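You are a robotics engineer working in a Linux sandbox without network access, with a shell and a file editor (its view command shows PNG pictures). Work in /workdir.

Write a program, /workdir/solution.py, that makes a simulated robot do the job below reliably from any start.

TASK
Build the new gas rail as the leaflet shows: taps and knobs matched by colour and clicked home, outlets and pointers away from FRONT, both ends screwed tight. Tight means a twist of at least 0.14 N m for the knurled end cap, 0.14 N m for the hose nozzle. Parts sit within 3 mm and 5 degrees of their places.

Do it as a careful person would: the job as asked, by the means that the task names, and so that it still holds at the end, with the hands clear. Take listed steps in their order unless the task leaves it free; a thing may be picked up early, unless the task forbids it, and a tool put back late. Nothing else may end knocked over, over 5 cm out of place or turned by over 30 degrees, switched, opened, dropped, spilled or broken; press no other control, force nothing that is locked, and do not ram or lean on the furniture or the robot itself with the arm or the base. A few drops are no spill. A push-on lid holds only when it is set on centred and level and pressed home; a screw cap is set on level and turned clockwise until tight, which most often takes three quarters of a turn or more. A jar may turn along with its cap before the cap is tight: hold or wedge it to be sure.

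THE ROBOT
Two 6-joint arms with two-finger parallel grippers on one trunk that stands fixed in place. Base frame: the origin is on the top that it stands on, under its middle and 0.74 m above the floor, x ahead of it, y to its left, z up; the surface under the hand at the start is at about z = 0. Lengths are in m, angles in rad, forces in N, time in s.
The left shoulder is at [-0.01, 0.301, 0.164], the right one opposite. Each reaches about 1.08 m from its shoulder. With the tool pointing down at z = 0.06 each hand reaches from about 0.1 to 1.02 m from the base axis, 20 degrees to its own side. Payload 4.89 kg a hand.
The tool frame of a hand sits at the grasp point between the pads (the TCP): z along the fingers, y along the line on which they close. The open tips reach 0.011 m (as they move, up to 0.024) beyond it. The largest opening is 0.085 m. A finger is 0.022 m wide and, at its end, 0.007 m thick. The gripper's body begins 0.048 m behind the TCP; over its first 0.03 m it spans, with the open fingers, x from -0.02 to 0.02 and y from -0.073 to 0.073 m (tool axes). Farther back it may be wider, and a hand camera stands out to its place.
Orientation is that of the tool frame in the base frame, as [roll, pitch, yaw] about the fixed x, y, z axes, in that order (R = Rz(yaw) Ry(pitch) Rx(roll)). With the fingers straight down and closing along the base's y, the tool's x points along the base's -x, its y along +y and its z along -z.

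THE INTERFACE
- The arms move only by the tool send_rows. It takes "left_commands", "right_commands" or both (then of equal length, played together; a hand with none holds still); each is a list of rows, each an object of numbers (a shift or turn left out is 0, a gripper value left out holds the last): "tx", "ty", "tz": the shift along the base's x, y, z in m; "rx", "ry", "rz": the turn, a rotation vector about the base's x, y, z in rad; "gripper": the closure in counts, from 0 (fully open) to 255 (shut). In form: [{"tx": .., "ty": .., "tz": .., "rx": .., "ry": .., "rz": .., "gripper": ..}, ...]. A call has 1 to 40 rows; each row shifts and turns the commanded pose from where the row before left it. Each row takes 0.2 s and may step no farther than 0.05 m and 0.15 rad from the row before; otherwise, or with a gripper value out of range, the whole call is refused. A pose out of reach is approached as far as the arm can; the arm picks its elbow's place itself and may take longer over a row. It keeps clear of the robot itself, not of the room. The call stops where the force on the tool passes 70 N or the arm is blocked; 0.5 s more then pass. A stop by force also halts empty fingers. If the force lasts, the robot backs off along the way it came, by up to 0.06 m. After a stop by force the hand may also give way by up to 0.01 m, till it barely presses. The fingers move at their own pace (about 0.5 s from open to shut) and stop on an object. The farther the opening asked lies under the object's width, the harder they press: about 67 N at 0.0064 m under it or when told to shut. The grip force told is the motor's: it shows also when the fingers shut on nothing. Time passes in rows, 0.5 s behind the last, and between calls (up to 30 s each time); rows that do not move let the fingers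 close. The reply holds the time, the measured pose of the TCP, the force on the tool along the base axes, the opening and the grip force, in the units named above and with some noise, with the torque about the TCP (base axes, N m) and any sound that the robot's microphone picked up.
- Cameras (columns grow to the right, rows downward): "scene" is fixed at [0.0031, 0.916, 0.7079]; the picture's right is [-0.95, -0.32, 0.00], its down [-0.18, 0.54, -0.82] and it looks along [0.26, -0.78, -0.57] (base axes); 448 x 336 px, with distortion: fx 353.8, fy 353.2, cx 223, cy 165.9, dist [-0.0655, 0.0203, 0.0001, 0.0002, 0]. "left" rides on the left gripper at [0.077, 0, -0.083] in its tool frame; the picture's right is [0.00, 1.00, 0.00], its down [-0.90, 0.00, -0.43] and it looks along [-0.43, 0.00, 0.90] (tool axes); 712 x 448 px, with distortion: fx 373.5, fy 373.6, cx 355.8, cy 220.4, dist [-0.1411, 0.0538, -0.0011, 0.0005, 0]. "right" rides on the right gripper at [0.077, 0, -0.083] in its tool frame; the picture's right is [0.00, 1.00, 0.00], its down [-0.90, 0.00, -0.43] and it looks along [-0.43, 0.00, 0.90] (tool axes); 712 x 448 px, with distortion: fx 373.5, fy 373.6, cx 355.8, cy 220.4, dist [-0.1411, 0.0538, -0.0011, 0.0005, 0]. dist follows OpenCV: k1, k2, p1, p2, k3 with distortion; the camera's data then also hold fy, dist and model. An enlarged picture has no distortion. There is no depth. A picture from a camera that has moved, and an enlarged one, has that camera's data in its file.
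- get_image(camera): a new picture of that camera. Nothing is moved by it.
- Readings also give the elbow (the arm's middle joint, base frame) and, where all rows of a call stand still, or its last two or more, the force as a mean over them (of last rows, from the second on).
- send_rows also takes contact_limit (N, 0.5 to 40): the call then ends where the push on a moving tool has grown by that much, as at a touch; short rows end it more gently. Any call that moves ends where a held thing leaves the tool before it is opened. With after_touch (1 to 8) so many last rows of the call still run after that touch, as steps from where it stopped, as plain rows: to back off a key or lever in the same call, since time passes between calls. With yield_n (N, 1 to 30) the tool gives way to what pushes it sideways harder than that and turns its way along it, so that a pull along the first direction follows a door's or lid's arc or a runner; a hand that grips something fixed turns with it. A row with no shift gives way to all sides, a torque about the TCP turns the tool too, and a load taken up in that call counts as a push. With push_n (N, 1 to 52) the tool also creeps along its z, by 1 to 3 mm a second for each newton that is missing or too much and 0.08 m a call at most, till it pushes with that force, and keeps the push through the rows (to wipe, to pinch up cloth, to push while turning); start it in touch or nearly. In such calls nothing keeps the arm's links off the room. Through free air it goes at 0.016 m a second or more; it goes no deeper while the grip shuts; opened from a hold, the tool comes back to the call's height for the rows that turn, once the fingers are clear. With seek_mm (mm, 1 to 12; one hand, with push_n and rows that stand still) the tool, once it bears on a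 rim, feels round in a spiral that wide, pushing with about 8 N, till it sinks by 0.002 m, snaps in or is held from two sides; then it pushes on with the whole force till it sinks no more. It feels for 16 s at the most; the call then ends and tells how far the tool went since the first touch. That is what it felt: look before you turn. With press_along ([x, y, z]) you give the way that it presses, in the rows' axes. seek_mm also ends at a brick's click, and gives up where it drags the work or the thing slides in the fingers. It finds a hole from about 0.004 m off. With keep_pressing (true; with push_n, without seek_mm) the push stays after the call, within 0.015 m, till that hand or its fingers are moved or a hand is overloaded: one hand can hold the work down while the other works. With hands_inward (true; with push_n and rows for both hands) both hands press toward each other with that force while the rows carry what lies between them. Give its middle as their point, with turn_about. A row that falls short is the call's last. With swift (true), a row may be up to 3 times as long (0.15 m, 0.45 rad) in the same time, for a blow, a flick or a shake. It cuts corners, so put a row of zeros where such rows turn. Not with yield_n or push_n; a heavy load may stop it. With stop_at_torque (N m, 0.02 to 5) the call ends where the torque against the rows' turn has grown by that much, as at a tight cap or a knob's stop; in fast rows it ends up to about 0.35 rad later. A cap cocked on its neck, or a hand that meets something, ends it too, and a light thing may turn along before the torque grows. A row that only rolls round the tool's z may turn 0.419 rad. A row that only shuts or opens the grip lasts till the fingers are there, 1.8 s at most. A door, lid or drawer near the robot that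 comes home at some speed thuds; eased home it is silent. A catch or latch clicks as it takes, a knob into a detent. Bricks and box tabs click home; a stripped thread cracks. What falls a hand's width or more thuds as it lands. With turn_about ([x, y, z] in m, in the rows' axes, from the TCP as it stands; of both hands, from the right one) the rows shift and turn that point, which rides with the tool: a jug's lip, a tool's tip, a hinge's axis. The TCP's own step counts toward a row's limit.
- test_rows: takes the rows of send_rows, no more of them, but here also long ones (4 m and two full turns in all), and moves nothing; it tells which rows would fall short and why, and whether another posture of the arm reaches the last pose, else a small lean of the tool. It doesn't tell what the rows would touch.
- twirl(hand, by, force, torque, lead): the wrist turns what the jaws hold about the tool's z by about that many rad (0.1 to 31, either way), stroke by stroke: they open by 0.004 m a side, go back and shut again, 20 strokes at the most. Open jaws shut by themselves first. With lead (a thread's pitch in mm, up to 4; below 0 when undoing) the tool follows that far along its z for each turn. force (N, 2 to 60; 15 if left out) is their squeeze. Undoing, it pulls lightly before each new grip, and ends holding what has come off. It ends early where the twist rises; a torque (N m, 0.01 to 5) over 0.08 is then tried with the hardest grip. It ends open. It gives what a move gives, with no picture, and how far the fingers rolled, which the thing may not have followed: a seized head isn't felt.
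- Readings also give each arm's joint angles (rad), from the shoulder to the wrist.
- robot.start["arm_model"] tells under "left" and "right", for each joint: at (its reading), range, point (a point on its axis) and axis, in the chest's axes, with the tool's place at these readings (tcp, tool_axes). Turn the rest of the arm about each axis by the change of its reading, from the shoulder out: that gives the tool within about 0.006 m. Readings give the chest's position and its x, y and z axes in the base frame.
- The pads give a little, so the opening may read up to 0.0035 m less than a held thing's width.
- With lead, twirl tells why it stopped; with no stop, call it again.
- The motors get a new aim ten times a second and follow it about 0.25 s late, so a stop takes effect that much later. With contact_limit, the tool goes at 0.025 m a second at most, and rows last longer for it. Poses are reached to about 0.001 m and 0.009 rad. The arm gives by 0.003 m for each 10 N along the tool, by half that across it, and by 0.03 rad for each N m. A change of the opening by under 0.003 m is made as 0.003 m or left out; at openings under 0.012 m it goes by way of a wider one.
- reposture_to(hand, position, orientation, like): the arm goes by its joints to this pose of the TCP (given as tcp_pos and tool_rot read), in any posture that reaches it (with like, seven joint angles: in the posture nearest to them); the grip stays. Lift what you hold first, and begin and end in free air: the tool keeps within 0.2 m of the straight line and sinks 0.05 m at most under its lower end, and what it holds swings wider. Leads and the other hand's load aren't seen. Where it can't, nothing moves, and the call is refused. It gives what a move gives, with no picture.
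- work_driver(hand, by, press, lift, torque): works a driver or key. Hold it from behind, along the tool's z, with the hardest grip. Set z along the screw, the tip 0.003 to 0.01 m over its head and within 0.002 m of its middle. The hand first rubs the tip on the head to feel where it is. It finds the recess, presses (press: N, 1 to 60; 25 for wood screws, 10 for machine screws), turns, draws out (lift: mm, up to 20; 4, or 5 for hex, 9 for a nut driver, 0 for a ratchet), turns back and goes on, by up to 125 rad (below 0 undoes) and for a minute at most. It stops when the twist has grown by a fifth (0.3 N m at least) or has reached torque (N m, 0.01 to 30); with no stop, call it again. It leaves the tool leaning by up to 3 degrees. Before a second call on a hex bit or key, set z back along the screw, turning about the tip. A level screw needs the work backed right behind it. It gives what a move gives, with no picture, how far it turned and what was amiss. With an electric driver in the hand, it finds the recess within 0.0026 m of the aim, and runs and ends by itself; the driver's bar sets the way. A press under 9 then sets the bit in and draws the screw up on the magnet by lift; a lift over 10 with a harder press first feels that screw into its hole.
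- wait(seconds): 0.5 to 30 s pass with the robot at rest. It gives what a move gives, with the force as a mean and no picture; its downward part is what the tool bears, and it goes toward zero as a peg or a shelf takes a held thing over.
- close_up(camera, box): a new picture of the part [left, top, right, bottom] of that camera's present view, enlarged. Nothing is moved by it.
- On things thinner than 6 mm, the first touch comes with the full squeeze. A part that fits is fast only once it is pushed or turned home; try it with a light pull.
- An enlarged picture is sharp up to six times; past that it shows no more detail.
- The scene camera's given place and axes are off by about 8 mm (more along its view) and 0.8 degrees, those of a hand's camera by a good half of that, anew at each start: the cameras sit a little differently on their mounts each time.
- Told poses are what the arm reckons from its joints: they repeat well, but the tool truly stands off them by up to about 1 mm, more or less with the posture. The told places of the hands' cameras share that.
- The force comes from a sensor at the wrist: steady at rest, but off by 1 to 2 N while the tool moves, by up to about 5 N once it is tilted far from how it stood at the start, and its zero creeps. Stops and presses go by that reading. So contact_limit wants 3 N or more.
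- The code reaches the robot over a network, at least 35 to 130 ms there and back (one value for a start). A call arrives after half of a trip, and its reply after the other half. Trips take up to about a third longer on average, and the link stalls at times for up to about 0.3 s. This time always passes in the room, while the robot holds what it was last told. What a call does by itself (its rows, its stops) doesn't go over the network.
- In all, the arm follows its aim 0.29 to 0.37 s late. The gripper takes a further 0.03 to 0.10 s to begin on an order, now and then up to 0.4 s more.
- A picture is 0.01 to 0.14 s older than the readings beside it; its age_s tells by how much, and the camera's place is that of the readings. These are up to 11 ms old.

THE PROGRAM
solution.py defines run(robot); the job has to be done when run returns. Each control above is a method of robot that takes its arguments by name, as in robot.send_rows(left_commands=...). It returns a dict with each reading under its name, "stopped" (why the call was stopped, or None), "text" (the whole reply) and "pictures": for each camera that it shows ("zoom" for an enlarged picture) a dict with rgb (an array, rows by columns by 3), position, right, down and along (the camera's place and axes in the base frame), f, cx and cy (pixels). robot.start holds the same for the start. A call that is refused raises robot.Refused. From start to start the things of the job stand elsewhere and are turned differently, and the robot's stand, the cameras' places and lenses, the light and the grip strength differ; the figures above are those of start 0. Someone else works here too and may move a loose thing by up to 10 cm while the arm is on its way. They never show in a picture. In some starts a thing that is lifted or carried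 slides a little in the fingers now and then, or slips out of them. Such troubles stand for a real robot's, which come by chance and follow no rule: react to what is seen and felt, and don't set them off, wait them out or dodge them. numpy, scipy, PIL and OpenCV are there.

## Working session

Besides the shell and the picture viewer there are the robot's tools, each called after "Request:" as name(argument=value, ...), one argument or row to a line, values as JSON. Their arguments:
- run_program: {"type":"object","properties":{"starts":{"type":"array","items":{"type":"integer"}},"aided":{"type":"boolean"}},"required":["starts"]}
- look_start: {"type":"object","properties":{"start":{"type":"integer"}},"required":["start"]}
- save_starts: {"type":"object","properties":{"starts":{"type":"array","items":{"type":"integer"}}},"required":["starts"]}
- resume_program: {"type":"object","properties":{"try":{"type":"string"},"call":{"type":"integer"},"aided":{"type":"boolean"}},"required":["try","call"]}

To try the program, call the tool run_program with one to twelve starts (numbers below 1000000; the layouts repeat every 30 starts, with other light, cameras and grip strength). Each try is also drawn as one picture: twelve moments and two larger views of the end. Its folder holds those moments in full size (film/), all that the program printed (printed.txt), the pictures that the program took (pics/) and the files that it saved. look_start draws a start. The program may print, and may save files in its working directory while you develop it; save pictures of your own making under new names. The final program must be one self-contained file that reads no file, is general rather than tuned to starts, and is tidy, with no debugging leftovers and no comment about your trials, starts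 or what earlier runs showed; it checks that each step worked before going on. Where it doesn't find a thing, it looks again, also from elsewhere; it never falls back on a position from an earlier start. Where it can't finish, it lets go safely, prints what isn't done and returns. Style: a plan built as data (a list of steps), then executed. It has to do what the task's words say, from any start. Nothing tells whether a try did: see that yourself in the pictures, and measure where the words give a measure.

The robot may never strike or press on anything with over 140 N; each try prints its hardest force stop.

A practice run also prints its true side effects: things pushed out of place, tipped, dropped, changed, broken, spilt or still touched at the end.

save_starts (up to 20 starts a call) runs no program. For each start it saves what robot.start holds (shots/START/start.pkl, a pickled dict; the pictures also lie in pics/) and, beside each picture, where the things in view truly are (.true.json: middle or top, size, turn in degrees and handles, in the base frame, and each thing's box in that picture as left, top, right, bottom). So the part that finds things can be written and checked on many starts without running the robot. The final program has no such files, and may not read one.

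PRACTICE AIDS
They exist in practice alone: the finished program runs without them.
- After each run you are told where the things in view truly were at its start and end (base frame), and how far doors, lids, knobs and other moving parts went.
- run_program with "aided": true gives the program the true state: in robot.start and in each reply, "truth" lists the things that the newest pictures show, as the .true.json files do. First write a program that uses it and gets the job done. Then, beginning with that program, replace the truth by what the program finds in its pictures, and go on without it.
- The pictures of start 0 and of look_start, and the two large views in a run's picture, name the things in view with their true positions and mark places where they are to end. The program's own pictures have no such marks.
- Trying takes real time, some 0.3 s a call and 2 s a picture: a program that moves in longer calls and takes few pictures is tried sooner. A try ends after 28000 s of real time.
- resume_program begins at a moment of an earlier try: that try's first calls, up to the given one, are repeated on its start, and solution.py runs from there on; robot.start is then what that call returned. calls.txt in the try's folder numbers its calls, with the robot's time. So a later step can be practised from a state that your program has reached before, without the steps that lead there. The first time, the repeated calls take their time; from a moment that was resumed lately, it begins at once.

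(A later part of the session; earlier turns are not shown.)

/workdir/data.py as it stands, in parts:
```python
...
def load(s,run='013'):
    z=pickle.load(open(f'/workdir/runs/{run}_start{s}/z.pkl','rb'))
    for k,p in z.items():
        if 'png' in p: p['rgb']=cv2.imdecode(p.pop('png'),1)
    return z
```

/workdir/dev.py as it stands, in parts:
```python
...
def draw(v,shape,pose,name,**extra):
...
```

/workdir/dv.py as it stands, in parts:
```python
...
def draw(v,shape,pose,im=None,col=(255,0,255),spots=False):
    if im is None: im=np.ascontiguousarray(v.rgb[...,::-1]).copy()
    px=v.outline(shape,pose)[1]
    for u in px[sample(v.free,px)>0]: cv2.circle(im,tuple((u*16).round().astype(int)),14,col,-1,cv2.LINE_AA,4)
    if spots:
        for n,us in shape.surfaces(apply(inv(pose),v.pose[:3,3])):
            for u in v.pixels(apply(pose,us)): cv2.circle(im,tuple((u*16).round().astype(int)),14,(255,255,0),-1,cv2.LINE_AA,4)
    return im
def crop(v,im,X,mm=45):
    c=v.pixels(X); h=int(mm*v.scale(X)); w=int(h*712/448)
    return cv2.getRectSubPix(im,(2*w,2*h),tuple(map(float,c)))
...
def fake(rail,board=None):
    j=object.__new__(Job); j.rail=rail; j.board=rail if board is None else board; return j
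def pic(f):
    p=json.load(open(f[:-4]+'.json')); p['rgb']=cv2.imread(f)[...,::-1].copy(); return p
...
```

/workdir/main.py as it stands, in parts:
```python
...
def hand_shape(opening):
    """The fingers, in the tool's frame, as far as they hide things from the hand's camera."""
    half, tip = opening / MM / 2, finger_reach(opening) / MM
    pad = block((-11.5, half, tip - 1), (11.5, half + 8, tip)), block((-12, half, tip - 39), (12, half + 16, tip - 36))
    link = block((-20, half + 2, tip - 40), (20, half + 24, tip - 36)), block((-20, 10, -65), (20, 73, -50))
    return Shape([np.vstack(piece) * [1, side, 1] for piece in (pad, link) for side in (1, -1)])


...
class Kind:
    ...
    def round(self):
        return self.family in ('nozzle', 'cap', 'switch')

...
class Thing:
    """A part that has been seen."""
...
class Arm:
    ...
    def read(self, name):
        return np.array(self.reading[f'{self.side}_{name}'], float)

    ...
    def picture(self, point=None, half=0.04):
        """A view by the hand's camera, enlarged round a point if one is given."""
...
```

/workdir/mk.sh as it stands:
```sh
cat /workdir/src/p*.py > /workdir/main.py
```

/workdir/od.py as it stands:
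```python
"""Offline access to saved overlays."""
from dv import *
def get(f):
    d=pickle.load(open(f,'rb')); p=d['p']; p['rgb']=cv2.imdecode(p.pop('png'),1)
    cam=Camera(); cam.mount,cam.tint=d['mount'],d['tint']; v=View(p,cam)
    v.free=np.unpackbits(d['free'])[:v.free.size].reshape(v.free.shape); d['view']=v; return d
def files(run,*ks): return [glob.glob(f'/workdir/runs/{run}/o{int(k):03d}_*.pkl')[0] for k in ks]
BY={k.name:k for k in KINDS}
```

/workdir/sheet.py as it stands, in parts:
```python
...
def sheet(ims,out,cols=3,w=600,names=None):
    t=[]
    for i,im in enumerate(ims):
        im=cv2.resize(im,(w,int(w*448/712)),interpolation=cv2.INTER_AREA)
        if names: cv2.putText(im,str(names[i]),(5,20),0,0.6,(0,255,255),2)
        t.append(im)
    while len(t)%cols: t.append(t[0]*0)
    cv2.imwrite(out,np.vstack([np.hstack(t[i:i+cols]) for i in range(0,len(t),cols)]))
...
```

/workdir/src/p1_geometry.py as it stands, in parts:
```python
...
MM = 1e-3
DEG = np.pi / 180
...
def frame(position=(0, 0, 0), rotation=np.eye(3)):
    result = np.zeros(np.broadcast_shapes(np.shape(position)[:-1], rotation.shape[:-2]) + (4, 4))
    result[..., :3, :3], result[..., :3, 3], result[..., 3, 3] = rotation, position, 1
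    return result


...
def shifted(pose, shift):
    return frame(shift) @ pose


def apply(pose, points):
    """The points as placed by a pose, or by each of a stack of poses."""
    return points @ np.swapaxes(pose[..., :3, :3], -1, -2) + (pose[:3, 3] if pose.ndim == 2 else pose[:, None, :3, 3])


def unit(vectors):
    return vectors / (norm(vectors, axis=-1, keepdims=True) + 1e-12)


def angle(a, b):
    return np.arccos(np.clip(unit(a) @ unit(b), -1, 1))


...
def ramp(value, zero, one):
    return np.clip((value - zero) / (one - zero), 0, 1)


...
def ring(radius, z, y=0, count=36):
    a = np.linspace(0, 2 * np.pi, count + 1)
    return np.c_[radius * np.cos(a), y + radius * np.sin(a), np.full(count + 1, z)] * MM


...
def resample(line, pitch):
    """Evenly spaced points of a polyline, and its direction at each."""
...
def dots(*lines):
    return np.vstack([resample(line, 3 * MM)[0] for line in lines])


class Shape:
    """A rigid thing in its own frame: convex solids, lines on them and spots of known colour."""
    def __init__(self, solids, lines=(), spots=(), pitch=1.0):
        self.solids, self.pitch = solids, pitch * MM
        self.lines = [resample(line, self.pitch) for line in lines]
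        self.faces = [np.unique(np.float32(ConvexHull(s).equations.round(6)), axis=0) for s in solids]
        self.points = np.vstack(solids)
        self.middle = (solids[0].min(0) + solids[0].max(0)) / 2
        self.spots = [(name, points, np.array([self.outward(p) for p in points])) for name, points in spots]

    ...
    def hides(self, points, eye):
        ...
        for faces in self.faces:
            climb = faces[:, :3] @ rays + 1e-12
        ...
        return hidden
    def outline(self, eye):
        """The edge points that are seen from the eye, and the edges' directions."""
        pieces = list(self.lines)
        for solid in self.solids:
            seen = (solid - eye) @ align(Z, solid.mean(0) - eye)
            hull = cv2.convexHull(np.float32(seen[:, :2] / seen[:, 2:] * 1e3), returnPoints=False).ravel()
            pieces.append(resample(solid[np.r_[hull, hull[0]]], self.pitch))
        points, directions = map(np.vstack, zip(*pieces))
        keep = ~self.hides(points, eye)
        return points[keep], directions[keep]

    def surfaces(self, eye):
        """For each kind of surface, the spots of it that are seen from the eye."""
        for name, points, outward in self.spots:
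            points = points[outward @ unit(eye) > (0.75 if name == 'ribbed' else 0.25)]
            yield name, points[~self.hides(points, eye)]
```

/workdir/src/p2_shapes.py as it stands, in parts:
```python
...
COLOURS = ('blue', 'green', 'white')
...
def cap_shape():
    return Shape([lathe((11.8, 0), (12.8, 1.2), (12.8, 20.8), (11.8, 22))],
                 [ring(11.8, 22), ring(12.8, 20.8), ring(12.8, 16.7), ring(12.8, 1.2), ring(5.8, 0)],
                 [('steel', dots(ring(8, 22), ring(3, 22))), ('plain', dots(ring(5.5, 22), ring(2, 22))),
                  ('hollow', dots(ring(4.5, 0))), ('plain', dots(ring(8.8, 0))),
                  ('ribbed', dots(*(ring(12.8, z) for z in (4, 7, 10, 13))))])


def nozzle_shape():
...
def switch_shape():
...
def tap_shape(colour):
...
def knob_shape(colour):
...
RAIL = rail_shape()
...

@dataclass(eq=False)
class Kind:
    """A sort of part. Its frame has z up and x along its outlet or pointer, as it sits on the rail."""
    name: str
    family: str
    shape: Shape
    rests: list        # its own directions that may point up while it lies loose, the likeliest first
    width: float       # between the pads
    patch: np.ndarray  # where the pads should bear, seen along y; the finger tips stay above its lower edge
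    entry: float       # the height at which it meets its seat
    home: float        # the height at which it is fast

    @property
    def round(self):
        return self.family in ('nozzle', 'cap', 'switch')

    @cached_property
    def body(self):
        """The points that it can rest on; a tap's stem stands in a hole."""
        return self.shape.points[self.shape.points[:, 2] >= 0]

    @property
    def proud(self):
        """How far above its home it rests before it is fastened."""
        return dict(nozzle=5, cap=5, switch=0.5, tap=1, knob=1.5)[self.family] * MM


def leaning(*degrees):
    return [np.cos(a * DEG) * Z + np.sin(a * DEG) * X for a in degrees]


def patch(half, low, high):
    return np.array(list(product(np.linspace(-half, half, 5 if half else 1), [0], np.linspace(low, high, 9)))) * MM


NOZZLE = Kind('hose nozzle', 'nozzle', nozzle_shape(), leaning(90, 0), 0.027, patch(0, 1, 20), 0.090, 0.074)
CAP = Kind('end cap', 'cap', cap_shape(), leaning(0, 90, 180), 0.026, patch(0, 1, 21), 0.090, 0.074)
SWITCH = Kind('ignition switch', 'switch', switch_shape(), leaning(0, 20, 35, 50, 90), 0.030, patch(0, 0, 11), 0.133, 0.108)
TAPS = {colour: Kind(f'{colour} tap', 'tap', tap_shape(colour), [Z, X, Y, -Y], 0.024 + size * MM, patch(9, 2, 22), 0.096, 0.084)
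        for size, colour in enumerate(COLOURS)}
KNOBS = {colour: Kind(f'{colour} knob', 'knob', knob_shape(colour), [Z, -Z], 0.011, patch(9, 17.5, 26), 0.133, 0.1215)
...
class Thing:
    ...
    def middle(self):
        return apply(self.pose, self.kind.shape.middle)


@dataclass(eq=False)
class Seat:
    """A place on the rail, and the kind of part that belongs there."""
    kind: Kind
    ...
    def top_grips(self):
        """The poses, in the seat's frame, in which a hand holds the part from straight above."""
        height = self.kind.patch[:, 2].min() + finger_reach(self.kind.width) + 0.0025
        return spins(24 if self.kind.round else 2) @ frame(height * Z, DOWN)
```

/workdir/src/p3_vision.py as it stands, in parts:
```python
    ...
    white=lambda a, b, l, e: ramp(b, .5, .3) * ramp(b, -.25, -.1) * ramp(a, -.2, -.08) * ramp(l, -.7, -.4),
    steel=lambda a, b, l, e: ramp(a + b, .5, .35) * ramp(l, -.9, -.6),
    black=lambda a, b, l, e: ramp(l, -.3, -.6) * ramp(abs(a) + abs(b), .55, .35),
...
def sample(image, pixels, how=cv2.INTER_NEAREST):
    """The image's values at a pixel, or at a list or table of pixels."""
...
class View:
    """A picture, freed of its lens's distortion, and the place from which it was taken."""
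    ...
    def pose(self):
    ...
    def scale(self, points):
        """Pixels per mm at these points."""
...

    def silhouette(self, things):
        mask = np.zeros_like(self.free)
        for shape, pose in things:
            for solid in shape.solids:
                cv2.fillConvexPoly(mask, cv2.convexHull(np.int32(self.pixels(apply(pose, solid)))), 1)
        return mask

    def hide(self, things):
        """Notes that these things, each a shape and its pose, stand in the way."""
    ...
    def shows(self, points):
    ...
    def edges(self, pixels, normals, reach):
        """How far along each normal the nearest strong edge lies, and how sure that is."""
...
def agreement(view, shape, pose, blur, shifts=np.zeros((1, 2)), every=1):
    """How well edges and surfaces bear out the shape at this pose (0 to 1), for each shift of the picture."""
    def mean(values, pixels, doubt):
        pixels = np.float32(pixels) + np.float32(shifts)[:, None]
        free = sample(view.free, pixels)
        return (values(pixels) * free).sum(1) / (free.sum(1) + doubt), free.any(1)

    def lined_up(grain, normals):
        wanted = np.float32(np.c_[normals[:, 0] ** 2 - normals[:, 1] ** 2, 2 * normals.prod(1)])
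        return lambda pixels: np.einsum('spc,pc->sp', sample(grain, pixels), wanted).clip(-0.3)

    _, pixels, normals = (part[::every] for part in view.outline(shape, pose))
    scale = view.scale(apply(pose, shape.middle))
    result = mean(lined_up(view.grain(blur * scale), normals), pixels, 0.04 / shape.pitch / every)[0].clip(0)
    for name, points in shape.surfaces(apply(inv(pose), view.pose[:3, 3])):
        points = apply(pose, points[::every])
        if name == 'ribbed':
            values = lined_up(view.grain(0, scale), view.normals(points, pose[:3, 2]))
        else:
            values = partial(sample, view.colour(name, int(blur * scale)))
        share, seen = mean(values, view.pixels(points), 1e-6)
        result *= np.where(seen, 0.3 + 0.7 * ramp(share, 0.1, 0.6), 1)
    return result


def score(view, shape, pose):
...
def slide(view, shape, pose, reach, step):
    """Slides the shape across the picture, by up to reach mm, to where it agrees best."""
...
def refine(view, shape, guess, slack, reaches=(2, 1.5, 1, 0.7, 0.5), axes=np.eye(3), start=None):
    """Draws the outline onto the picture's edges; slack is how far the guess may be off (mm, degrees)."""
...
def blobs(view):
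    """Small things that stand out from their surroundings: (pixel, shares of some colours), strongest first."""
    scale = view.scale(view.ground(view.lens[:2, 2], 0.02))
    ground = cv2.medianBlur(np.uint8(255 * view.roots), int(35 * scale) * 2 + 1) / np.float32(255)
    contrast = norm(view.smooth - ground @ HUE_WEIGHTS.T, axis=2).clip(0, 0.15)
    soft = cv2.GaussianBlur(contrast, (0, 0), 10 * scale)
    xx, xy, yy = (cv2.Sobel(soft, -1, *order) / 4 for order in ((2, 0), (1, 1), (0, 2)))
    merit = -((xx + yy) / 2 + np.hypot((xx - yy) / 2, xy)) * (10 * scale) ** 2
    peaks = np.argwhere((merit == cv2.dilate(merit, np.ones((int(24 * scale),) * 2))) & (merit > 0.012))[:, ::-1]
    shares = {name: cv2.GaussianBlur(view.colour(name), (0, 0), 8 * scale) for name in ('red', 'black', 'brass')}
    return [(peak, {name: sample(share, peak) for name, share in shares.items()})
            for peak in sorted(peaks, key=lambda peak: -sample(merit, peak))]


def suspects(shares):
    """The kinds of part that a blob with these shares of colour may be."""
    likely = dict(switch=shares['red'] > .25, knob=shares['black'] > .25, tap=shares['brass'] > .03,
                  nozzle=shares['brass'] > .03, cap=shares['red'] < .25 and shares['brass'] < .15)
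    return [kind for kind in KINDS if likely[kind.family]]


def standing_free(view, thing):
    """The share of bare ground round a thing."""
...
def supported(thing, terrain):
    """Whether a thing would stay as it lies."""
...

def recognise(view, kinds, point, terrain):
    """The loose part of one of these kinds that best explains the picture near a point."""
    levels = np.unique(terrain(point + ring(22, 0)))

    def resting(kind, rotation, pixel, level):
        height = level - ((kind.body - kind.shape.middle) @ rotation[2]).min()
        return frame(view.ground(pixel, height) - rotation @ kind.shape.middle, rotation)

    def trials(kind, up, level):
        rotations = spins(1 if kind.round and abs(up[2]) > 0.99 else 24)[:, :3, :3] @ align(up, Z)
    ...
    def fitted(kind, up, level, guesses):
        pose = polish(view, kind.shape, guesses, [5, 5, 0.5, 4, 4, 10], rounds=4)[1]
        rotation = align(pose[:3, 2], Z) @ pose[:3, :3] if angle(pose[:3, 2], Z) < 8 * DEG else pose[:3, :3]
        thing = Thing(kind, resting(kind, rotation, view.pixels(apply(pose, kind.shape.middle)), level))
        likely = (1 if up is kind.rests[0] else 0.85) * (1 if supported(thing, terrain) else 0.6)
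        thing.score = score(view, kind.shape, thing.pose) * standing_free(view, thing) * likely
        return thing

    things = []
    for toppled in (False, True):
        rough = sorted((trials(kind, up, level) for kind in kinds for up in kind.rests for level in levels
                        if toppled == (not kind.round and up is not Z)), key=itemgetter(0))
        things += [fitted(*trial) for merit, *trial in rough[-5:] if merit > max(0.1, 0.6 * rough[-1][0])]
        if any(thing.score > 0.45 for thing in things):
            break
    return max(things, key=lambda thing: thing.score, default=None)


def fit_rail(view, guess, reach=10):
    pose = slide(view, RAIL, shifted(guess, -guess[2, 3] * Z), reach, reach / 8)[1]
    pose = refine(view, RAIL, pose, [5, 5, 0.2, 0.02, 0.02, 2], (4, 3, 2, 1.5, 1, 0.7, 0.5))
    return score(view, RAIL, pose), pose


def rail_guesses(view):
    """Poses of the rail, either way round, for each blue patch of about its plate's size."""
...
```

View /workdir/v/a.png

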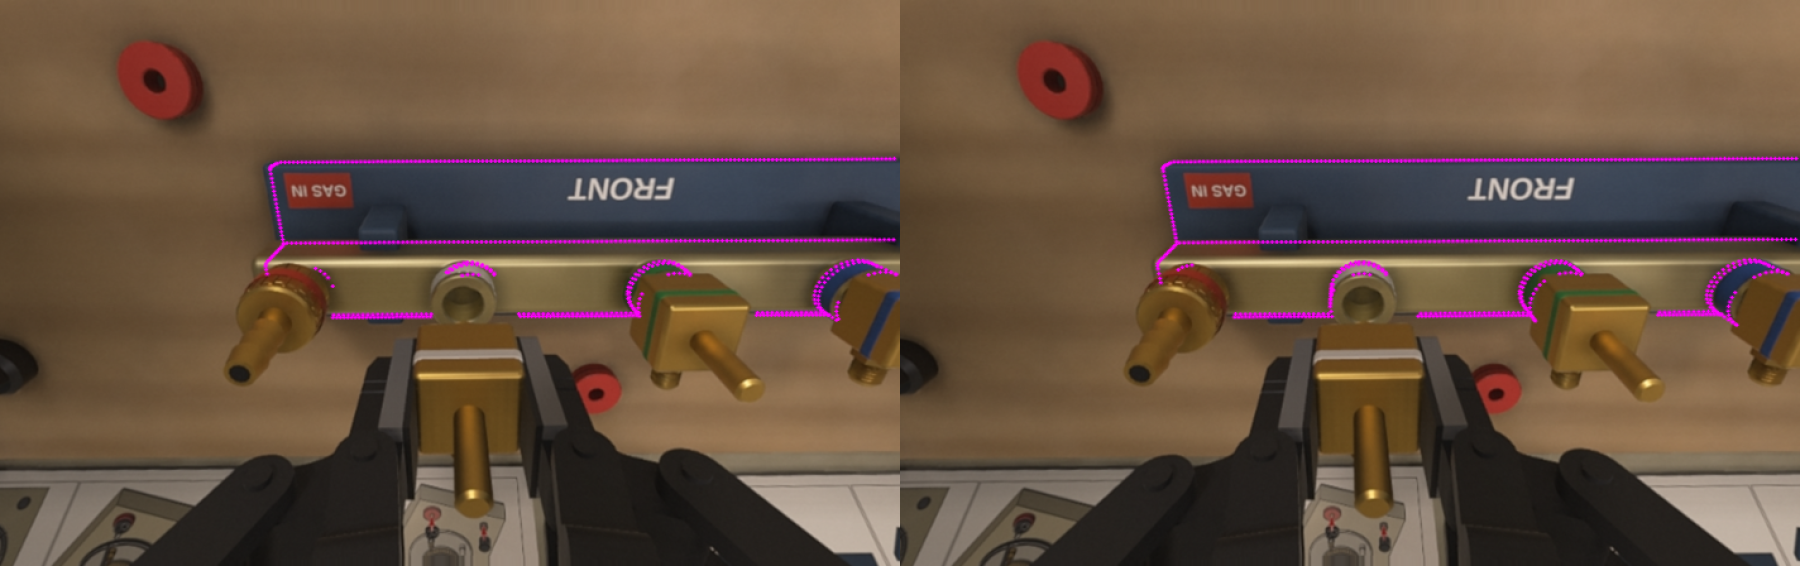

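```bash
cd /workdir; cat >> od.py <<'EOF'
def plain_for(run,d):
    """The plain picture taken from the same place as a saved overlay."""
    for f in sorted(glob.glob(f'/workdir/runs/{run}/pics/*[lr]*t.json')):
        if 'true' not in f and norm(np.array(json.load(open(f))['position'])-d['p']['position'])<3e-4: return View(pic(f[:-5]+'.png'),d['view'].camera)
EOF
python - <<'EOF'
from od import *
ims=[]
for k in (57,60,64):
    d=get(files('016_start2',k)[0]); v=plain_for('016_start2',d); rail=d['rail']
    built=[(s.kind.shape,s.pose(rail)) for s in [st.subject for st in PLAN[2:7]]]
    v.hide([(hand_shape(d['opening']),d['tool']),(SWITCH.shape,d['pose'])]+built)
    true=frame([.3205,.0803,0],rail[:3,:3])
    print(score(v,RAIL,rail),score(v,RAIL,true))
    ims.append(draw(v,RAIL,rail))
sheet(ims,'v/a.png',cols=2,w=800)
EOF
```

```text
0.804079654443003 0.787942597360322
0.6926994687034971 0.7022300309049869
0.7271576893480518 0.6768615817726586
```

View /workdir/v/a.png

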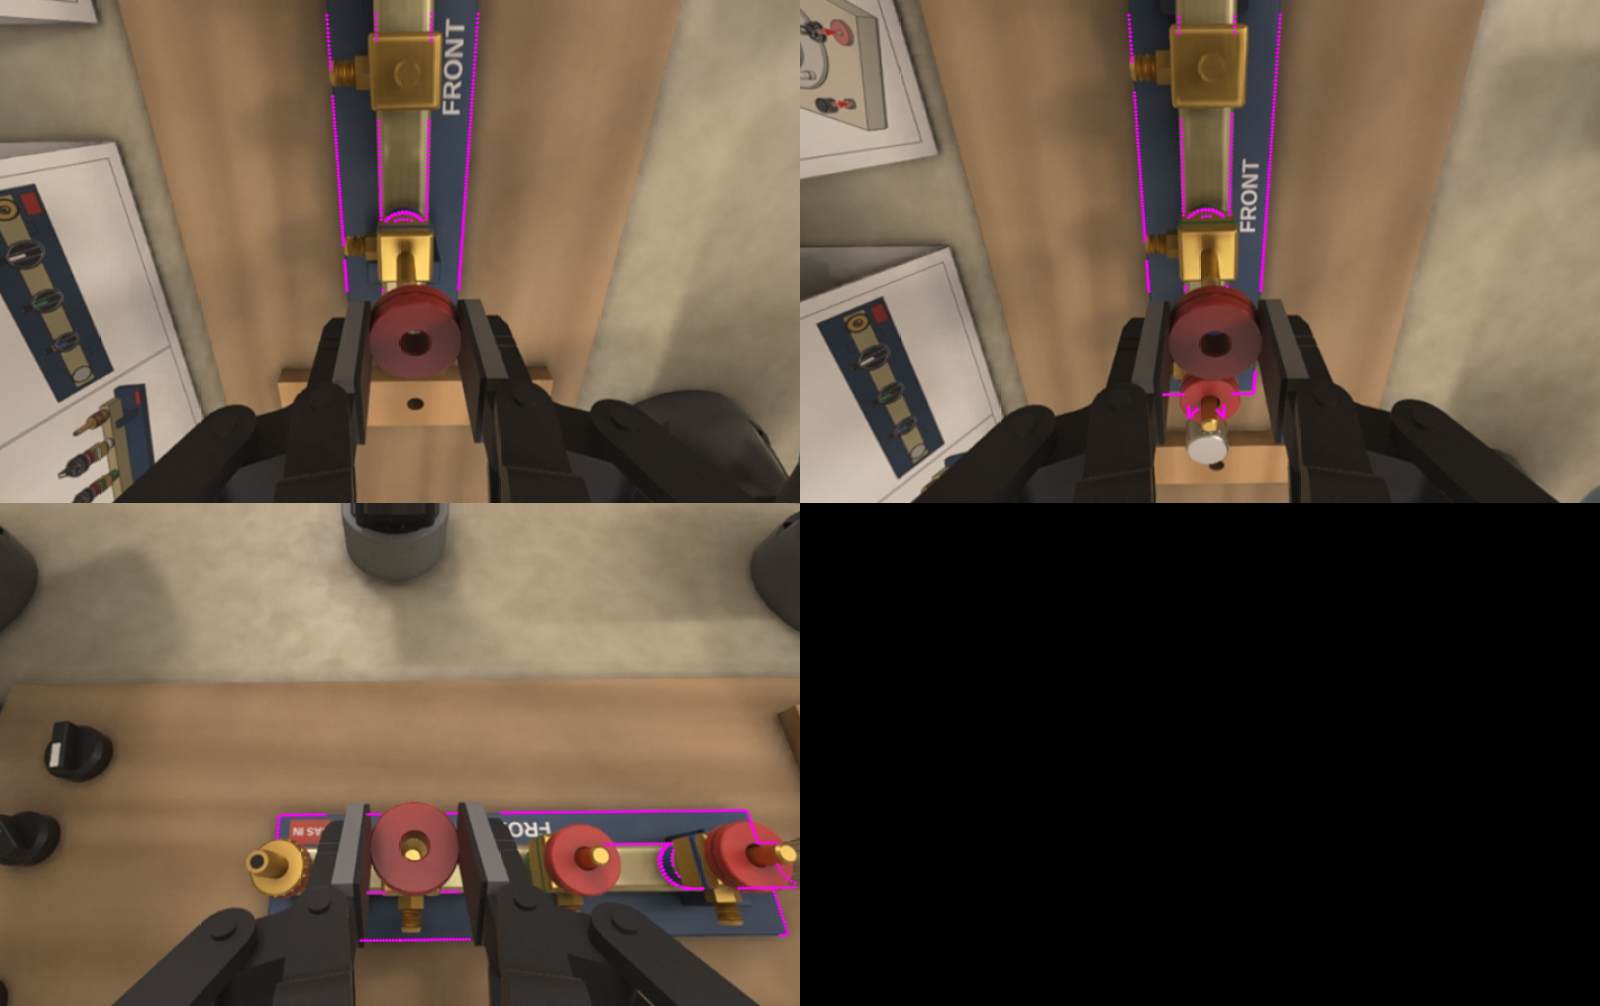

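```bash
cd /workdir; cp -r src src_v2; python - <<'EOF'
import re
def sub(f,a,b,n=1):
    s=open(f).read(); assert s.count(a)>=1,(f,a); 
    assert n!=1 or s.count(a)==1,(f,a,s.count(a))
    open(f,'w').write(s.replace(a,b))
f='src/p1_geometry.py'
sub(f,"""        self.solids, self.pitch = solids, pitch * MM
        self.lines = [resample(line, self.pitch) for line in lines]
""","""        self.solids, self.lines, self.pitch = solids, lines, pitch * MM
        self.creases = [resample(line, self.pitch) for line in lines]
""")
sub(f,"pieces = list(self.lines)","pieces = list(self.creases)")
sub(f,'''    def surfaces(self, eye):
        """For each kind of surface, the spots of it that are seen from the eye."""
        for name, points, outward in self.spots:
            points = points[outward @ unit(eye) > (0.75 if name == 'ribbed' else 0.25)]
            yield name, points[~self.hides(points, eye)]
''','''    def surfaces(self, eye, up):
        """For each kind of surface, the spots of it that are seen from the eye."""
        for name, points, outward in self.spots:
            seen = outward @ unit(eye) > (0.75 if name == 'ribbed' else 0.25)
            if name == 'steel':    # it is a mirror, and looks like steel only where it faces the ceiling
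                seen &= outward @ up > 0.8
            yield name, points[seen][~self.hides(points[seen], eye)]


def assembly(things):
    """The outline of several things as one shape; each is given as a shape and its pose."""
    return Shape([apply(pose, solid) for shape, pose in things for solid in shape.solids],
                 [apply(pose, line) for shape, pose in things for line in shape.lines], pitch=1.5)
''')
f='src/p2_shapes.py'
sub(f,"""[('steel', dots(ring(8, 22), ring(3, 22))), ('plain', dots(ring(5.5, 22), ring(2, 22))),
                  ('hollow', dots(ring(4.5, 0))), ('plain', dots(ring(8.8, 0))),
""","""[('steel', dots(ring(8, 22), ring(3, 22), ring(12.8, 7), ring(12.8, 13), ring(8.8, 0))),
                  ('plain', dots(ring(5.5, 22), ring(2, 22))),
                  ('hollow', dots(ring(4.5, 0))), ('plain', dots(ring(8.8, 0))),
""")
s=open(f).read()
i=s.index('@dataclass(eq=False)\nclass Kind'); j=s.index('@dataclass(eq=False)\nclass Thing')
s=s[:i]+'''@dataclass(eq=False)
class Handle:
    """A place where the pads can bear on a part."""
    closing: str       # 'faces': along the part's y; 'ends': along its z; 'round': from any side
    width: float       # between the pads
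    patch: np.ndarray  # where they should bear, midway between them; the finger tips stay above its lower edge
    cost: float = 0


def handle(closing, width, low, high, half=0, cost=0):
    spots = product(np.linspace(-half, half, 5 if half else 1), [0], np.linspace(low, high, 9))
    return Handle(closing, width * MM, np.array(list(spots)) * MM, cost)


def leaning(*degrees):
    return [np.cos(a * DEG) * Z + np.sin(a * DEG) * X for a in degrees]


def dome(*rows):
    """Directions in rings round z; each ring is given by its angle from z and its count."""
    return np.vstack([ring(np.sin(a * DEG), np.cos(a * DEG), count=count)[:-1] / MM for a, count in rows])


@dataclass(eq=False)
class Kind:
    """A sort of part. Its frame has z up and x along its outlet or pointer, as it sits on the rail."""
    name: str
    family: str
    shape: Shape
    rests: list      # its own directions that commonly point up while it lies loose, the likeliest first
    handles: list    # the first one is for fastening it
    entry: float     # the height at which it meets its seat
    home: float      # the height at which it is fast

    def __post_init__(self):
        self.round = self.family in ('nozzle', 'cap', 'switch')
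        self.width = self.handles[0].width
        self.body = self.shape.points[self.shape.points[:, 2] >= 0]    # without the stem, which stands in a hole
        low, high = self.shape.points[:, 2].min() / MM, self.shape.points[:, 2].max() / MM
        self.handles.append(Handle('ends', (high - low) * MM, ring(2, (low + high) / 2, count=8), 0.5))

    @property
    def tumbles(self):
        """Its own directions that may point up after a fall."""
        if self.round:
            return leaning(*range(0, 181, 15))
        return dome((20, 6), (45, 8), (70, 12), (90, 16), (110, 12), (133, 8), (158, 6), (180, 1))

    @property
    def steady(self):
        """A tilt from which it surely drops back onto its foot."""
        return 0.75 * np.arctan2(2 * self.body[self.body[:, 2] == 0, 0].max(), self.body[:, 2].max())

    @property
    def proud(self):
        """How far above its home it rests before it is fastened."""
        return dict(nozzle=5, cap=5, switch=0.5, tap=1, knob=1.5)[self.family] * MM


NOZZLE = Kind('hose nozzle', 'nozzle', nozzle_shape(), leaning(90, 107, 0),
              [handle('round', 27, 1, 20), handle('round', 10.5, 24, 47, cost=0.8)], 0.090, 0.074)
CAP = Kind('end cap', 'cap', cap_shape(), leaning(0, 90, 180), [handle('round', 26, 1, 21)], 0.090, 0.074)
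SWITCH = Kind('ignition switch', 'switch', switch_shape(), leaning(0, 20, 35, 50, 90),
              [handle('round', 30, 0, 11)], 0.133, 0.108)
TAPS = {colour: Kind(f'{colour} tap', 'tap', tap_shape(colour), [Z],
                     [handle('faces', 24.5 + size, 2, 22, 9), handle('round', 8, 26, 47, cost=1)], 0.096, 0.084)
        for size, colour in enumerate(COLOURS)}
KNOBS = {colour: Kind(f'{colour} knob', 'knob', knob_shape(colour), [Z],
                      [handle('faces', 11, 17.5, 26, 9), handle('round', 32 + 5 * size, 0, 11, cost=1)], 0.133, 0.1215)
         for size, colour in enumerate(COLOURS)}
KINDS = [NOZZLE, CAP, SWITCH, *TAPS.values(), *KNOBS.values()]


'''+s[j:]
s=s.replace("height = self.kind.patch[:, 2].min() +","height = self.kind.handles[0].patch[:, 2].min() +")
s=s.replace("""        return apply(self.pose, self.kind.shape.middle)
""","""        return apply(self.pose, self.kind.shape.middle)

    @property
    def upright(self):
        return angle(self.pose[:3, 2], Z) < 30 * DEG
""")
open(f,'w').write(s)

f='src/p3_vision.py'
sub(f,"steel=lambda a, b, l, e: ramp(a + b, .5, .35) * ramp(l, -.9, -.6),","steel=lambda a, b, l, e: ramp(a + b, .5, .35) * ramp(a + b, -.12, -.02) * ramp(l, -.9, -.6),")
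sub(f,"shape.surfaces(apply(inv(pose), view.pose[:3, 3])):","shape.surfaces(apply(inv(pose), view.pose[:3, 3]), pose[2, :3]):")
sub(f,"""    def silhouette(self, things):""","""    def share_shown(self, shape, pose):
        return sample(self.free, self.outline(shape, pose)[1]).mean()

    def silhouette(self, things):""")
sub(f,'''def recognise(view, kinds, point, terrain):
    """The loose part of one of these kinds that best explains the picture near a point."""''','''def recognise(view, kinds, point, terrain, wanted):
    """The part of one of these kinds that best explains the picture near a point; the wanted kind may lie any way."""''')
sub(f,"""        thing.score = score(view, kind.shape, thing.pose) * standing_free(view, thing) * likely
""","""        shown = ramp(view.share_shown(kind.shape, thing.pose), 0.3, 0.8)
        thing.score = score(view, kind.shape, thing.pose) * standing_free(view, thing) * likely * shown
""")
sub(f,"""    for toppled in (False, True):
        rough = sorted((trials(kind, up, level) for kind in kinds for up in kind.rests for level in levels
                        if toppled == (not kind.round and up is not Z)), key=itemgetter(0))
""","""    for ways in ([(kind, up) for kind in kinds for up in kind.rests],
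                 [(kind, up) for kind in kinds if kind is wanted for up in kind.tumbles]):
        rough = sorted((trials(kind, up, level) for kind, up in ways for level in levels), key=itemgetter(0))
""")
sub(f,"""def fit_rail(view, guess, reach=10):
    pose = slide(view, RAIL, shifted(guess, -guess[2, 3] * Z), reach, reach / 8)[1]
    pose = refine(view, RAIL, pose, [5, 5, 0.2, 0.02, 0.02, 2], (4, 3, 2, 1.5, 1, 0.7, 0.5))
    return score(view, RAIL, pose), pose
""","""def fit_rail(view, shape, guess, slack, reaches):
    \"\"\"The score and the pose of the rail's shape, which stands flat on the board.\"\"\"
    pose = refine(view, shape, shifted(guess, -guess[2, 3] * Z), [slack, slack, 0.1, 0.02, 0.02, slack / 3], reaches)
    return score(view, shape, pose), pose


def search_rail(view):
    \"\"\"The score and the pose of the rail, wherever it stands in the picture.\"\"\"
    guesses = [slide(view, RAIL, guess, 20, 2.5)[1] for guess in rail_guesses(view)]
    fits = [fit_rail(view, RAIL, guess, 5, (4, 3, 2, 1.5, 1, 0.7, 0.5)) for guess in guesses
            if view.shows(apply(guess, RAIL.solids[0])).mean() > 0.7]
    return max(fits, key=itemgetter(0), default=(0, None))
""")
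EOF
sh mk.sh
cat > t_id.py <<'EOF'
from od import *
ims=[];names=[]
for f in sorted(sum((glob.glob(f'runs/{a}*/o*_id.pkl') for a in sys.argv[2:]),[])):
    d=get(f); v=d['view']
    if sys.argv[1]!='all' and not any(sys.argv[1] in k for k in d['kinds']): continue
    T=min(d['truth'] or [dict(centre=[9,9,9],name='')],key=lambda t:norm(np.array(t['centre'])-d['point'])); true=norm(np.array(T['centre'])-d['point'])<.03
    t0=time.time()
    t=recognise(v,[BY[k] for k in d['kinds']],d['point'],fake(d['rail'],d['board']).terrain,BY.get(d.get('wanted')) or [k for k in KINDS if sys.argv[1] in k.name+'all'][0])
    if t and (t.score>.15 or (d['score'] or 0)>.3):
        print(f[5:-7],f"was {d['kind']} {d['score']:.2f} now {t.kind.name} {t.score:.2f} tilt {angle(t.pose[:3,2],Z)/DEG:.0f}",*([T['name'][:12],T['tilt'],(np.array(T['centre'])-t.middle)*1e3] if true else ['JUNK']),f'{time.time()-t0:.1f}s',flush=True) if (t.score<.45 or not true) else 0
        if t.score<.45: ims.append(crop(v,draw(v,t.kind.shape,t.pose),t.middle,30)); names.append(f[14:-7]+f' {t.score:.2f}')
if ims: sheet(ims[:30],'v/a.png',cols=5,w=320,names=names)
EOF
sed -i "s/shape.surfaces(apply(inv(pose),v.pose\[:3,3\]))/shape.surfaces(apply(inv(pose),v.pose[:3,3]),pose[2,:3])/" dv.py
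python t_id.py cap 016
```

```text
016_start0/o007 was end cap 0.29 now end cap 0.24 tilt 45 JUNK 2.8s
016_start0/o020 was end cap 0.25 now end cap 0.20 tilt 44 JUNK 3.2s
016_start0/o027 was white tap 0.06 now end cap 0.17 tilt 46 JUNK 4.9s
016_start0/o030 was end cap 0.14 now end cap 0.20 tilt 45 JUNK 3.2s
016_start0/o031 was end cap 0.16 now end cap 0.20 tilt 45 JUNK 3.2s
016_start0/o035 was end cap 0.11 now end cap 0.17 tilt 44 JUNK 2.0s
016_start0/o042 was end cap 0.27 now end cap 0.23 tilt 44 JUNK 4.1s
016_start0/o043 was end cap 0.21 now end cap 0.21 tilt 45 JUNK 2.8s
016_start0/o050 was end cap 0.35 now end cap 0.15 tilt 93 JUNK 4.1s
016_start0/o051 was end cap 0.25 now end cap 0.21 tilt 45 JUNK 3.4s
016_start0/o053 was end cap 0.11 now end cap 0.16 tilt 48 JUNK 3.1s
016_start19/o008 was end cap 0.26 now end cap 0.20 tilt 45 JUNK 3.5s
016_start19/o011 was end cap 0.15 now end cap 0.15 tilt 0 JUNK 3.1s
016_start19/o013 was end cap 0.11 now end cap 0.16 tilt 42 JUNK 2.9s
016_start19/o014 was end cap 0.16 now end cap 0.16 tilt 136 JUNK 3.0s
016_start19/o016 was end cap 0.22 now end cap 0.17 tilt 134 JUNK 1.5s
016_start19/o017 was blue knob 0.23 now blue knob 0.23 tilt 0 small contro 0 [-5.9  1.2  5. ] 2.0s
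016_start19/o018 was end cap 0.09 now end cap 0.15 tilt 31 JUNK 1.4s
016_start19/o021 was end cap 0.26 now blue knob 0.23 tilt 0 JUNK 2.9s
016_start19/o025 was end cap 0.22 now end cap 0.19 tilt 45 JUNK 2.7s
016_start19/o028 was white tap 0.13 now end cap 0.20 tilt 48 JUNK 3.4s
016_start19/o032 was end cap 0.15 now end cap 0.20 tilt 45 JUNK 2.4s
016_start19/o033 was end cap 0.16 now end cap 0.24 tilt 45 JUNK 2.4s
016_start19/o037 was end cap 0.10 now end cap 0.16 tilt 46 JUNK 1.9s
016_start19/o038 was end cap 0.35 now end cap 0.35 tilt 84 knurled end  87 [-1.4 -3.2 -0.8] 2.8s
016_start19/o039 was end cap 0.10 now end cap 0.16 tilt 45 JUNK 3.2s
016_start19/o042 was end cap 0.06 now end cap 0.16 tilt 44 JUNK 2.6s
016_start19/o047 was end cap 0.17 now end cap 0.30 tilt 87 knurled end  87 [-1.1 -1.9 -0.4] 2.0s
016_start19/o048 was end cap 0.16 now end cap 0.18 tilt 45 JUNK 2.8s
016_start19/o049 was end cap 0.17 now end cap 0.18 tilt 45 JUNK 2.8s
016_start19/o050 was end cap 0.40 now end cap 0.40 tilt 88 knurled end  87 [-0.4 -2.2 -0.1] 2.9s
016_start19/o053 was end cap 0.10 now end cap 0.15 tilt 46 JUNK 2.1s
016_start19/o058 was end cap 0.18 now end cap 0.33 tilt 85 knurled end  87 [-1.3 -1.4 -0.5] 2.1s
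016_start19/o059 was end cap 0.16 now end cap 0.19 tilt 45 JUNK 2.8s
016_start19/o061 was end cap 0.41 now end cap 0.41 tilt 88 knurled end  87 [-0.3 -2.1 -0.1] 3.3s
016_start19/o070 was end cap 0.14 now end cap 0.34 tilt 87 knurled end  87 [-1.5 -1.6 -0.3] 1.8s
016_start19/o071 was end cap 0.16 now end cap 0.20 tilt 45 JUNK 3.1s
016_start19/o073 was end cap 0.25 now end cap 0.25 tilt 86 knurled end  87 [ -1.1   1.5 -12.5] 3.2s
016_start19/o083 was end cap 0.27 now end cap 0.23 tilt 45 JUNK 2.8s
016_start19/o084 was end cap 0.08 now end cap 0.16 tilt 44 JUNK 3.5s
016_start19/o087 was end cap 0.24 now end cap 0.25 tilt 45 JUNK 2.8s
016_start19/o090 was end cap 0.28 now end cap 0.24 tilt 46 JUNK 2.6s
016_start19/o094 was end cap 0.26 now end cap 0.25 tilt 45 JUNK 2.7s
016_start19/o095 was end cap 0.10 now end cap 0.15 tilt 44 JUNK 3.4s
016_start2/o008 was end cap 0.27 now end cap 0.21 tilt 45 JUNK 3.2s
016_start2/o015 was end cap 0.21 now end cap 0.17 tilt 45 JUNK 3.8s
016_start2/o019 was end cap 0.23 now blue knob 0.19 tilt 0 JUNK 3.7s
016_start2/o020 was end cap 0.18 now end cap 0.16 tilt 45 JUNK 3.1s
016_start2/o026 was green tap 0.05 now end cap 0.16 tilt 46 JUNK 5.3s
016_start2/o029 was end cap 0.16 now end cap 0.24 tilt 45 JUNK 3.3s
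016_start2/o030 was end cap 0.14 now end cap 0.18 tilt 45 JUNK 3.2s
016_start2/o034 was end cap 0.11 now end cap 0.15 tilt 14 JUNK 1.7s
016_start2/o038 was end cap 0.06 now end cap 0.16 tilt 44 JUNK 2.5s
016_start2/o068 was end cap 0.14 now end cap 0.21 tilt 45 JUNK 3.2s
016_start2/o069 was end cap 0.15 now end cap 0.17 tilt 45 JUNK 2.9s
016_start5/o010 was end cap 0.28 now end cap 0.20 tilt 45 JUNK 2.6s
016_start5/o015 was end cap 0.19 now end cap 0.16 tilt 136 JUNK 3.2s
016_start5/o024 was end cap 0.25 now end cap 0.22 tilt 45 JUNK 2.9s
016_start5/o025 was end cap 0.23 now end cap 0.20 tilt 45 JUNK 2.5s
016_start5/o030 was end cap 0.14 now end cap 0.16 tilt 46 JUNK 4.2s
016_start5/o032 was end cap 0.12 now end cap 0.19 tilt 17 JUNK 2.7s
016_start5/o035 was end cap 0.27 now end cap 0.22 tilt 45 JUNK 3.1s
016_start5/o036 was end cap 0.15 now end cap 0.16 tilt 45 JUNK 3.6s
016_start5/o040 was end cap 0.07 now end cap 0.16 tilt 47 JUNK 2.1s
```

```bash
cd /workdir; sed -i "s/(0.75 if name == 'ribbed' else 0.25)/(0.6 if name == 'ribbed' else 0.25)/" src/p1_geometry.py; sh mk.sh; cat > t_ring.py <<'EOF'
from od import *
def ringed(view,shape,pose):
    _,pixels,normals=view.outline(shape,pose)
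    strength=view.edges(pixels,normals,np.full(len(pixels),2.))[1]
    sectors=unit(pixels-pixels.mean(0))@(ring(1,0,count=8)[:8,:2]/MM).T>0.7
    sectors=sectors*sample(view.free,pixels)[:,None]
    return ((strength@sectors+1)/(sectors.sum(0)+1)).min()
R={}
for f in sorted(glob.glob('runs/016*/o*_id.pkl')):
    d=get(f); v=d['view']
    if d['kind'] is None or d['score']<.12: continue
    k=BY[d['kind']]; mid=apply(d['pose'],k.shape.middle)
    T=min(d['truth'],key=lambda t:norm(np.array(t['centre'])-mid)); true=norm(np.array(T['centre'])-mid)<.02 and d['score']>.2
    R.setdefault((k.family,true),[]).append((round(ringed(v,k.shape,d['pose']),2),round(d['score'],2)))
for k in sorted(R): print(k,[(float(a),float(b)) for a,b in sorted(R[k],reverse=not k[1])[:14]],len(R[k]))
EOF
python t_ring.py
```

```text
('cap', np.False_) [(0.79, 0.14), (0.62, 0.12), (0.6, 0.26), (0.59, 0.13), (0.58, 0.12), (0.53, 0.23), (0.48, 0.23), (0.45, 0.19), (0.42, 0.35), (0.36, 0.22), (0.35, 0.18), (0.27, 0.19), (0.25, 0.14), (0.24, 0.16)] 74
('cap', np.True_) [(0.13, 0.48), (0.24, 0.49), (0.44, 0.35), (0.53, 0.57), (0.56, 0.58), (0.59, 0.25), (0.63, 0.41), (0.65, 0.54), (0.7, 0.4), (0.72, 0.53)] 10
('knob', np.False_) [(0.2, 0.13)] 1
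('knob', np.True_) [(0.14, 0.23), (0.83, 0.77), (0.86, 0.76), (0.86, 0.79), (0.88, 0.76), (0.88, 0.77), (0.88, 0.77), (0.88, 0.78), (0.89, 0.76), (0.89, 0.78), (0.9, 0.75), (0.9, 0.76), (0.9, 0.76), (0.91, 0.78)] 24
('nozzle', np.False_) [(0.28, 0.17), (0.28, 0.15), (0.27, 0.15)] 3
('nozzle', np.True_) [(0.2, 0.25), (0.26, 0.25), (0.31, 0.22), (0.31, 0.48), (0.39, 0.59), (0.41, 0.5), (0.45, 0.51), (0.54, 0.49), (0.55, 0.57), (0.63, 0.54), (0.88, 0.56)] 11
('switch', np.False_) [(0.33, 0.21), (0.33, 0.19), (0.3, 0.2), (0.21, 0.19)] 4
('switch', np.True_) [(0.16, 0.67), (0.18, 0.69), (0.18, 0.72), (0.26, 0.63), (0.31, 0.51), (0.31, 0.66), (0.33, 0.66), (0.34, 0.68), (0.41, 0.65), (0.43, 0.71), (0.47, 0.62), (0.48, 0.66), (0.5, 0.65), (0.5, 0.74)] 24
('tap', np.False_) [(0.75, 0.22), (0.75, 0.19), (0.57, 0.23), (0.32, 0.22), (0.17, 0.13), (0.15, 0.13), (0.12, 0.13), (0.11, 0.14), (0.07, 0.18), (0.02, 0.12), (0.01, 0.13)] 11
('tap', np.True_) [(0.27, 0.67), (0.34, 0.68), (0.37, 0.69), (0.44, 0.68), (0.45, 0.66), (0.5, 0.64), (0.52, 0.65), (0.6, 0.63), (0.62, 0.62), (0.63, 0.64), (0.63, 0.65), (0.64, 0.66), (0.66, 0.66), (0.69, 0.64)] 21
```

```bash
cd /workdir; python - <<'EOF'
import re
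f='src/p3_vision.py'; s=open(f).read()
s=s.replace("for name in ('red', 'black', 'brass')}","for name in ('red', 'black', 'brass', 'blue')}")
s=s.replace("""    likely = dict(switch=shares['red'] > .25, knob=shares['black'] > .25, tap=shares['brass'] > .03,
                  nozzle=shares['brass'] > .03, cap=shares['red'] < .25 and shares['brass'] < .15)
""","""    likely = dict(switch=shares['red'] > .25, knob=shares['black'] > .25, tap=shares['brass'] > .03,
                  nozzle=shares['brass'] > .03, cap=shares['red'] < .25 and shares['brass'] < .15 and shares['blue'] < .5)
""")
open(f,'w').write(s)
s=open('t_id.py').read()
s=s.replace("    t0=time.time()\n","    t0=time.time(); blue=float(sample(cv2.GaussianBlur(v.colour('blue'),(0,0),8*v.scale(d['point'])),v.pixels(d['point'])))\n").replace("f'{time.time()-t0:.1f}s',flush","f'{time.time()-t0:.1f}s blue {blue:.2f}',flush")
open('t_id.py','w').write(s)
EOF
sh mk.sh; python t_id.py cap 016_start19 016_start0
```

```text
016_start0/o007 was end cap 0.29 now end cap 0.24 tilt 45 JUNK 2.4s blue 0.61
016_start0/o020 was end cap 0.25 now end cap 0.20 tilt 44 JUNK 2.7s blue 0.74
016_start0/o027 was white tap 0.06 now end cap 0.17 tilt 46 JUNK 4.2s blue 0.00
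016_start0/o030 was end cap 0.14 now end cap 0.20 tilt 45 JUNK 2.5s blue 0.55
016_start0/o031 was end cap 0.16 now end cap 0.20 tilt 45 JUNK 2.4s blue 0.48
016_start0/o035 was end cap 0.11 now end cap 0.17 tilt 44 JUNK 1.7s blue 0.00
016_start0/o042 was end cap 0.27 now end cap 0.23 tilt 44 JUNK 3.1s blue 0.70
016_start0/o043 was end cap 0.21 now end cap 0.21 tilt 45 JUNK 2.1s blue 0.62
016_start0/o050 was end cap 0.35 now end cap 0.15 tilt 93 JUNK 2.6s blue 0.55
016_start0/o053 was end cap 0.11 now end cap 0.16 tilt 46 JUNK 2.3s blue 0.00
016_start19/o008 was end cap 0.26 now end cap 0.20 tilt 45 JUNK 2.9s blue 0.62
016_start19/o011 was end cap 0.15 now end cap 0.15 tilt 0 JUNK 3.8s blue 0.00
016_start19/o013 was end cap 0.11 now end cap 0.16 tilt 42 JUNK 3.1s blue 0.23
016_start19/o016 was end cap 0.22 now end cap 0.17 tilt 134 JUNK 1.4s blue 0.18
016_start19/o017 was blue knob 0.23 now blue knob 0.23 tilt 0 small contro 0 [-5.9  1.2  5. ] 2.0s blue 0.00
016_start19/o018 was end cap 0.09 now end cap 0.15 tilt 31 JUNK 1.4s blue 0.00
016_start19/o021 was end cap 0.26 now blue knob 0.23 tilt 0 JUNK 2.8s blue 0.77
016_start19/o028 was white tap 0.13 now end cap 0.20 tilt 48 JUNK 3.2s blue 0.00
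016_start19/o032 was end cap 0.15 now end cap 0.20 tilt 45 JUNK 2.1s blue 0.51
016_start19/o033 was end cap 0.16 now end cap 0.24 tilt 45 JUNK 2.3s blue 0.58
016_start19/o037 was end cap 0.10 now end cap 0.16 tilt 46 JUNK 1.5s blue 0.00
016_start19/o038 was end cap 0.35 now end cap 0.35 tilt 84 knurled end  87 [-1.4 -3.2 -0.8] 2.6s blue 0.01
016_start19/o047 was end cap 0.17 now end cap 0.30 tilt 87 knurled end  87 [-1.1 -1.9 -0.4] 1.6s blue 0.02
016_start19/o048 was end cap 0.16 now end cap 0.18 tilt 45 JUNK 2.2s blue 0.61
016_start19/o049 was end cap 0.17 now end cap 0.18 tilt 45 JUNK 2.9s blue 0.60
016_start19/o050 was end cap 0.40 now end cap 0.40 tilt 88 knurled end  87 [-0.4 -2.2 -0.1] 2.8s blue 0.01
016_start19/o053 was end cap 0.10 now end cap 0.15 tilt 46 JUNK 1.7s blue 0.00
016_start19/o058 was end cap 0.18 now end cap 0.33 tilt 85 knurled end  87 [-1.3 -1.4 -0.5] 1.7s blue 0.03
016_start19/o059 was end cap 0.16 now end cap 0.19 tilt 45 JUNK 2.5s blue 0.60
016_start19/o061 was end cap 0.41 now end cap 0.41 tilt 88 knurled end  87 [-0.3 -2.1 -0.1] 2.8s blue 0.01
016_start19/o070 was end cap 0.14 now end cap 0.32 tilt 85 knurled end  87 [-1.1 -1.6 -0.6] 1.6s blue 0.03
016_start19/o071 was end cap 0.16 now end cap 0.20 tilt 45 JUNK 2.1s blue 0.58
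016_start19/o073 was end cap 0.25 now end cap 0.25 tilt 86 knurled end  87 [ -1.1   1.5 -12.5] 2.4s blue 0.01
016_start19/o084 was end cap 0.08 now end cap 0.15 tilt 44 JUNK 2.7s blue 0.20
```

```bash
cd /workdir; cat > t_one.py <<'EOF'
from od import *
d=get(files(sys.argv[1],sys.argv[2])[0]); v=d['view']; ims=[];names=[]
_p=main.polish
def pol(view,shape,guesses,*a,**k):
    r=_p(view,shape,guesses,*a,**k); kind=[x for x in KINDS if x.shape is shape][0]
    print(kind.name,[ (round(angle(g[:3,2],Z)/DEG),round(np.arctan2(g[1,2],g[0,2])/DEG)) for g in guesses],apply(guesses[0],shape.middle)*1e3,'->',round(r[0],2),apply(r[1],shape.middle)*1e3,round(angle(r[1][:3,2],Z)/DEG),round(np.arctan2(r[1][1,2],r[1][0,2])/DEG),'free',round(standing_free(v,Thing(kind,r[1])),2),'sup',supported(Thing(kind,r[1]),T))
    ims.append(crop(v,draw(v,shape,r[1],spots=True),d['point'],35)); names.append(f'{r[0]:.2f}'); return r
main.polish=pol
T=fake(d['rail'],d['board']).terrain
t=recognise(v,[BY[k] for k in d['kinds']],d['point'],T,BY.get(sys.argv[3]) if len(sys.argv)>3 else None); print(t.kind.name,t.score,t.middle*1e3,[x for x in d['truth'] or [] if norm(np.array(x['centre'])-d['point'])<.04])
sheet(ims,'v/a.png',cols=3,w=520,names=names)
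EOF
python t_one.py 016_start19 73
```

```text
end cap [(0, 59)] [384.5 540.9  23. ] -> 0.18 [385.1 542.2  23. ] 4 -92 free 0.61 sup False
end cap [(90, 105), (90, -90), (90, 90)] [386.2 561.7  12.8] -> 0.34 [383.9 554.7  12.8] 90 -86 free 0.77 sup True
end cap [(180, -121)] [384.3 548.2  11. ] -> 0.23 [385.  547.3  11. ] 177 -20 free 0.6 sup True
end cap [(180, -121)] [384.5 544.9  23. ] -> 0.23 [385.  544.3  23. ] 179 -16 free 0.61 sup False
end cap [(90, 90), (90, 105), (90, -90)] [384.5 556.4  24.8] -> 0.53 [383.1 556.7  24.8] 86 99 free 0.94 sup False
end cap 0.24766705654779855 [383.1 556.5  25.5] [{'name': 'knurled end cap', 'centre': [0.382, 0.558, 0.013], 'size': [0.026, 0.026, 0.022], 'yaw': 6.0, 'tilt': 87, 'foot_top_z': [-0.005, 0.03]}]
```

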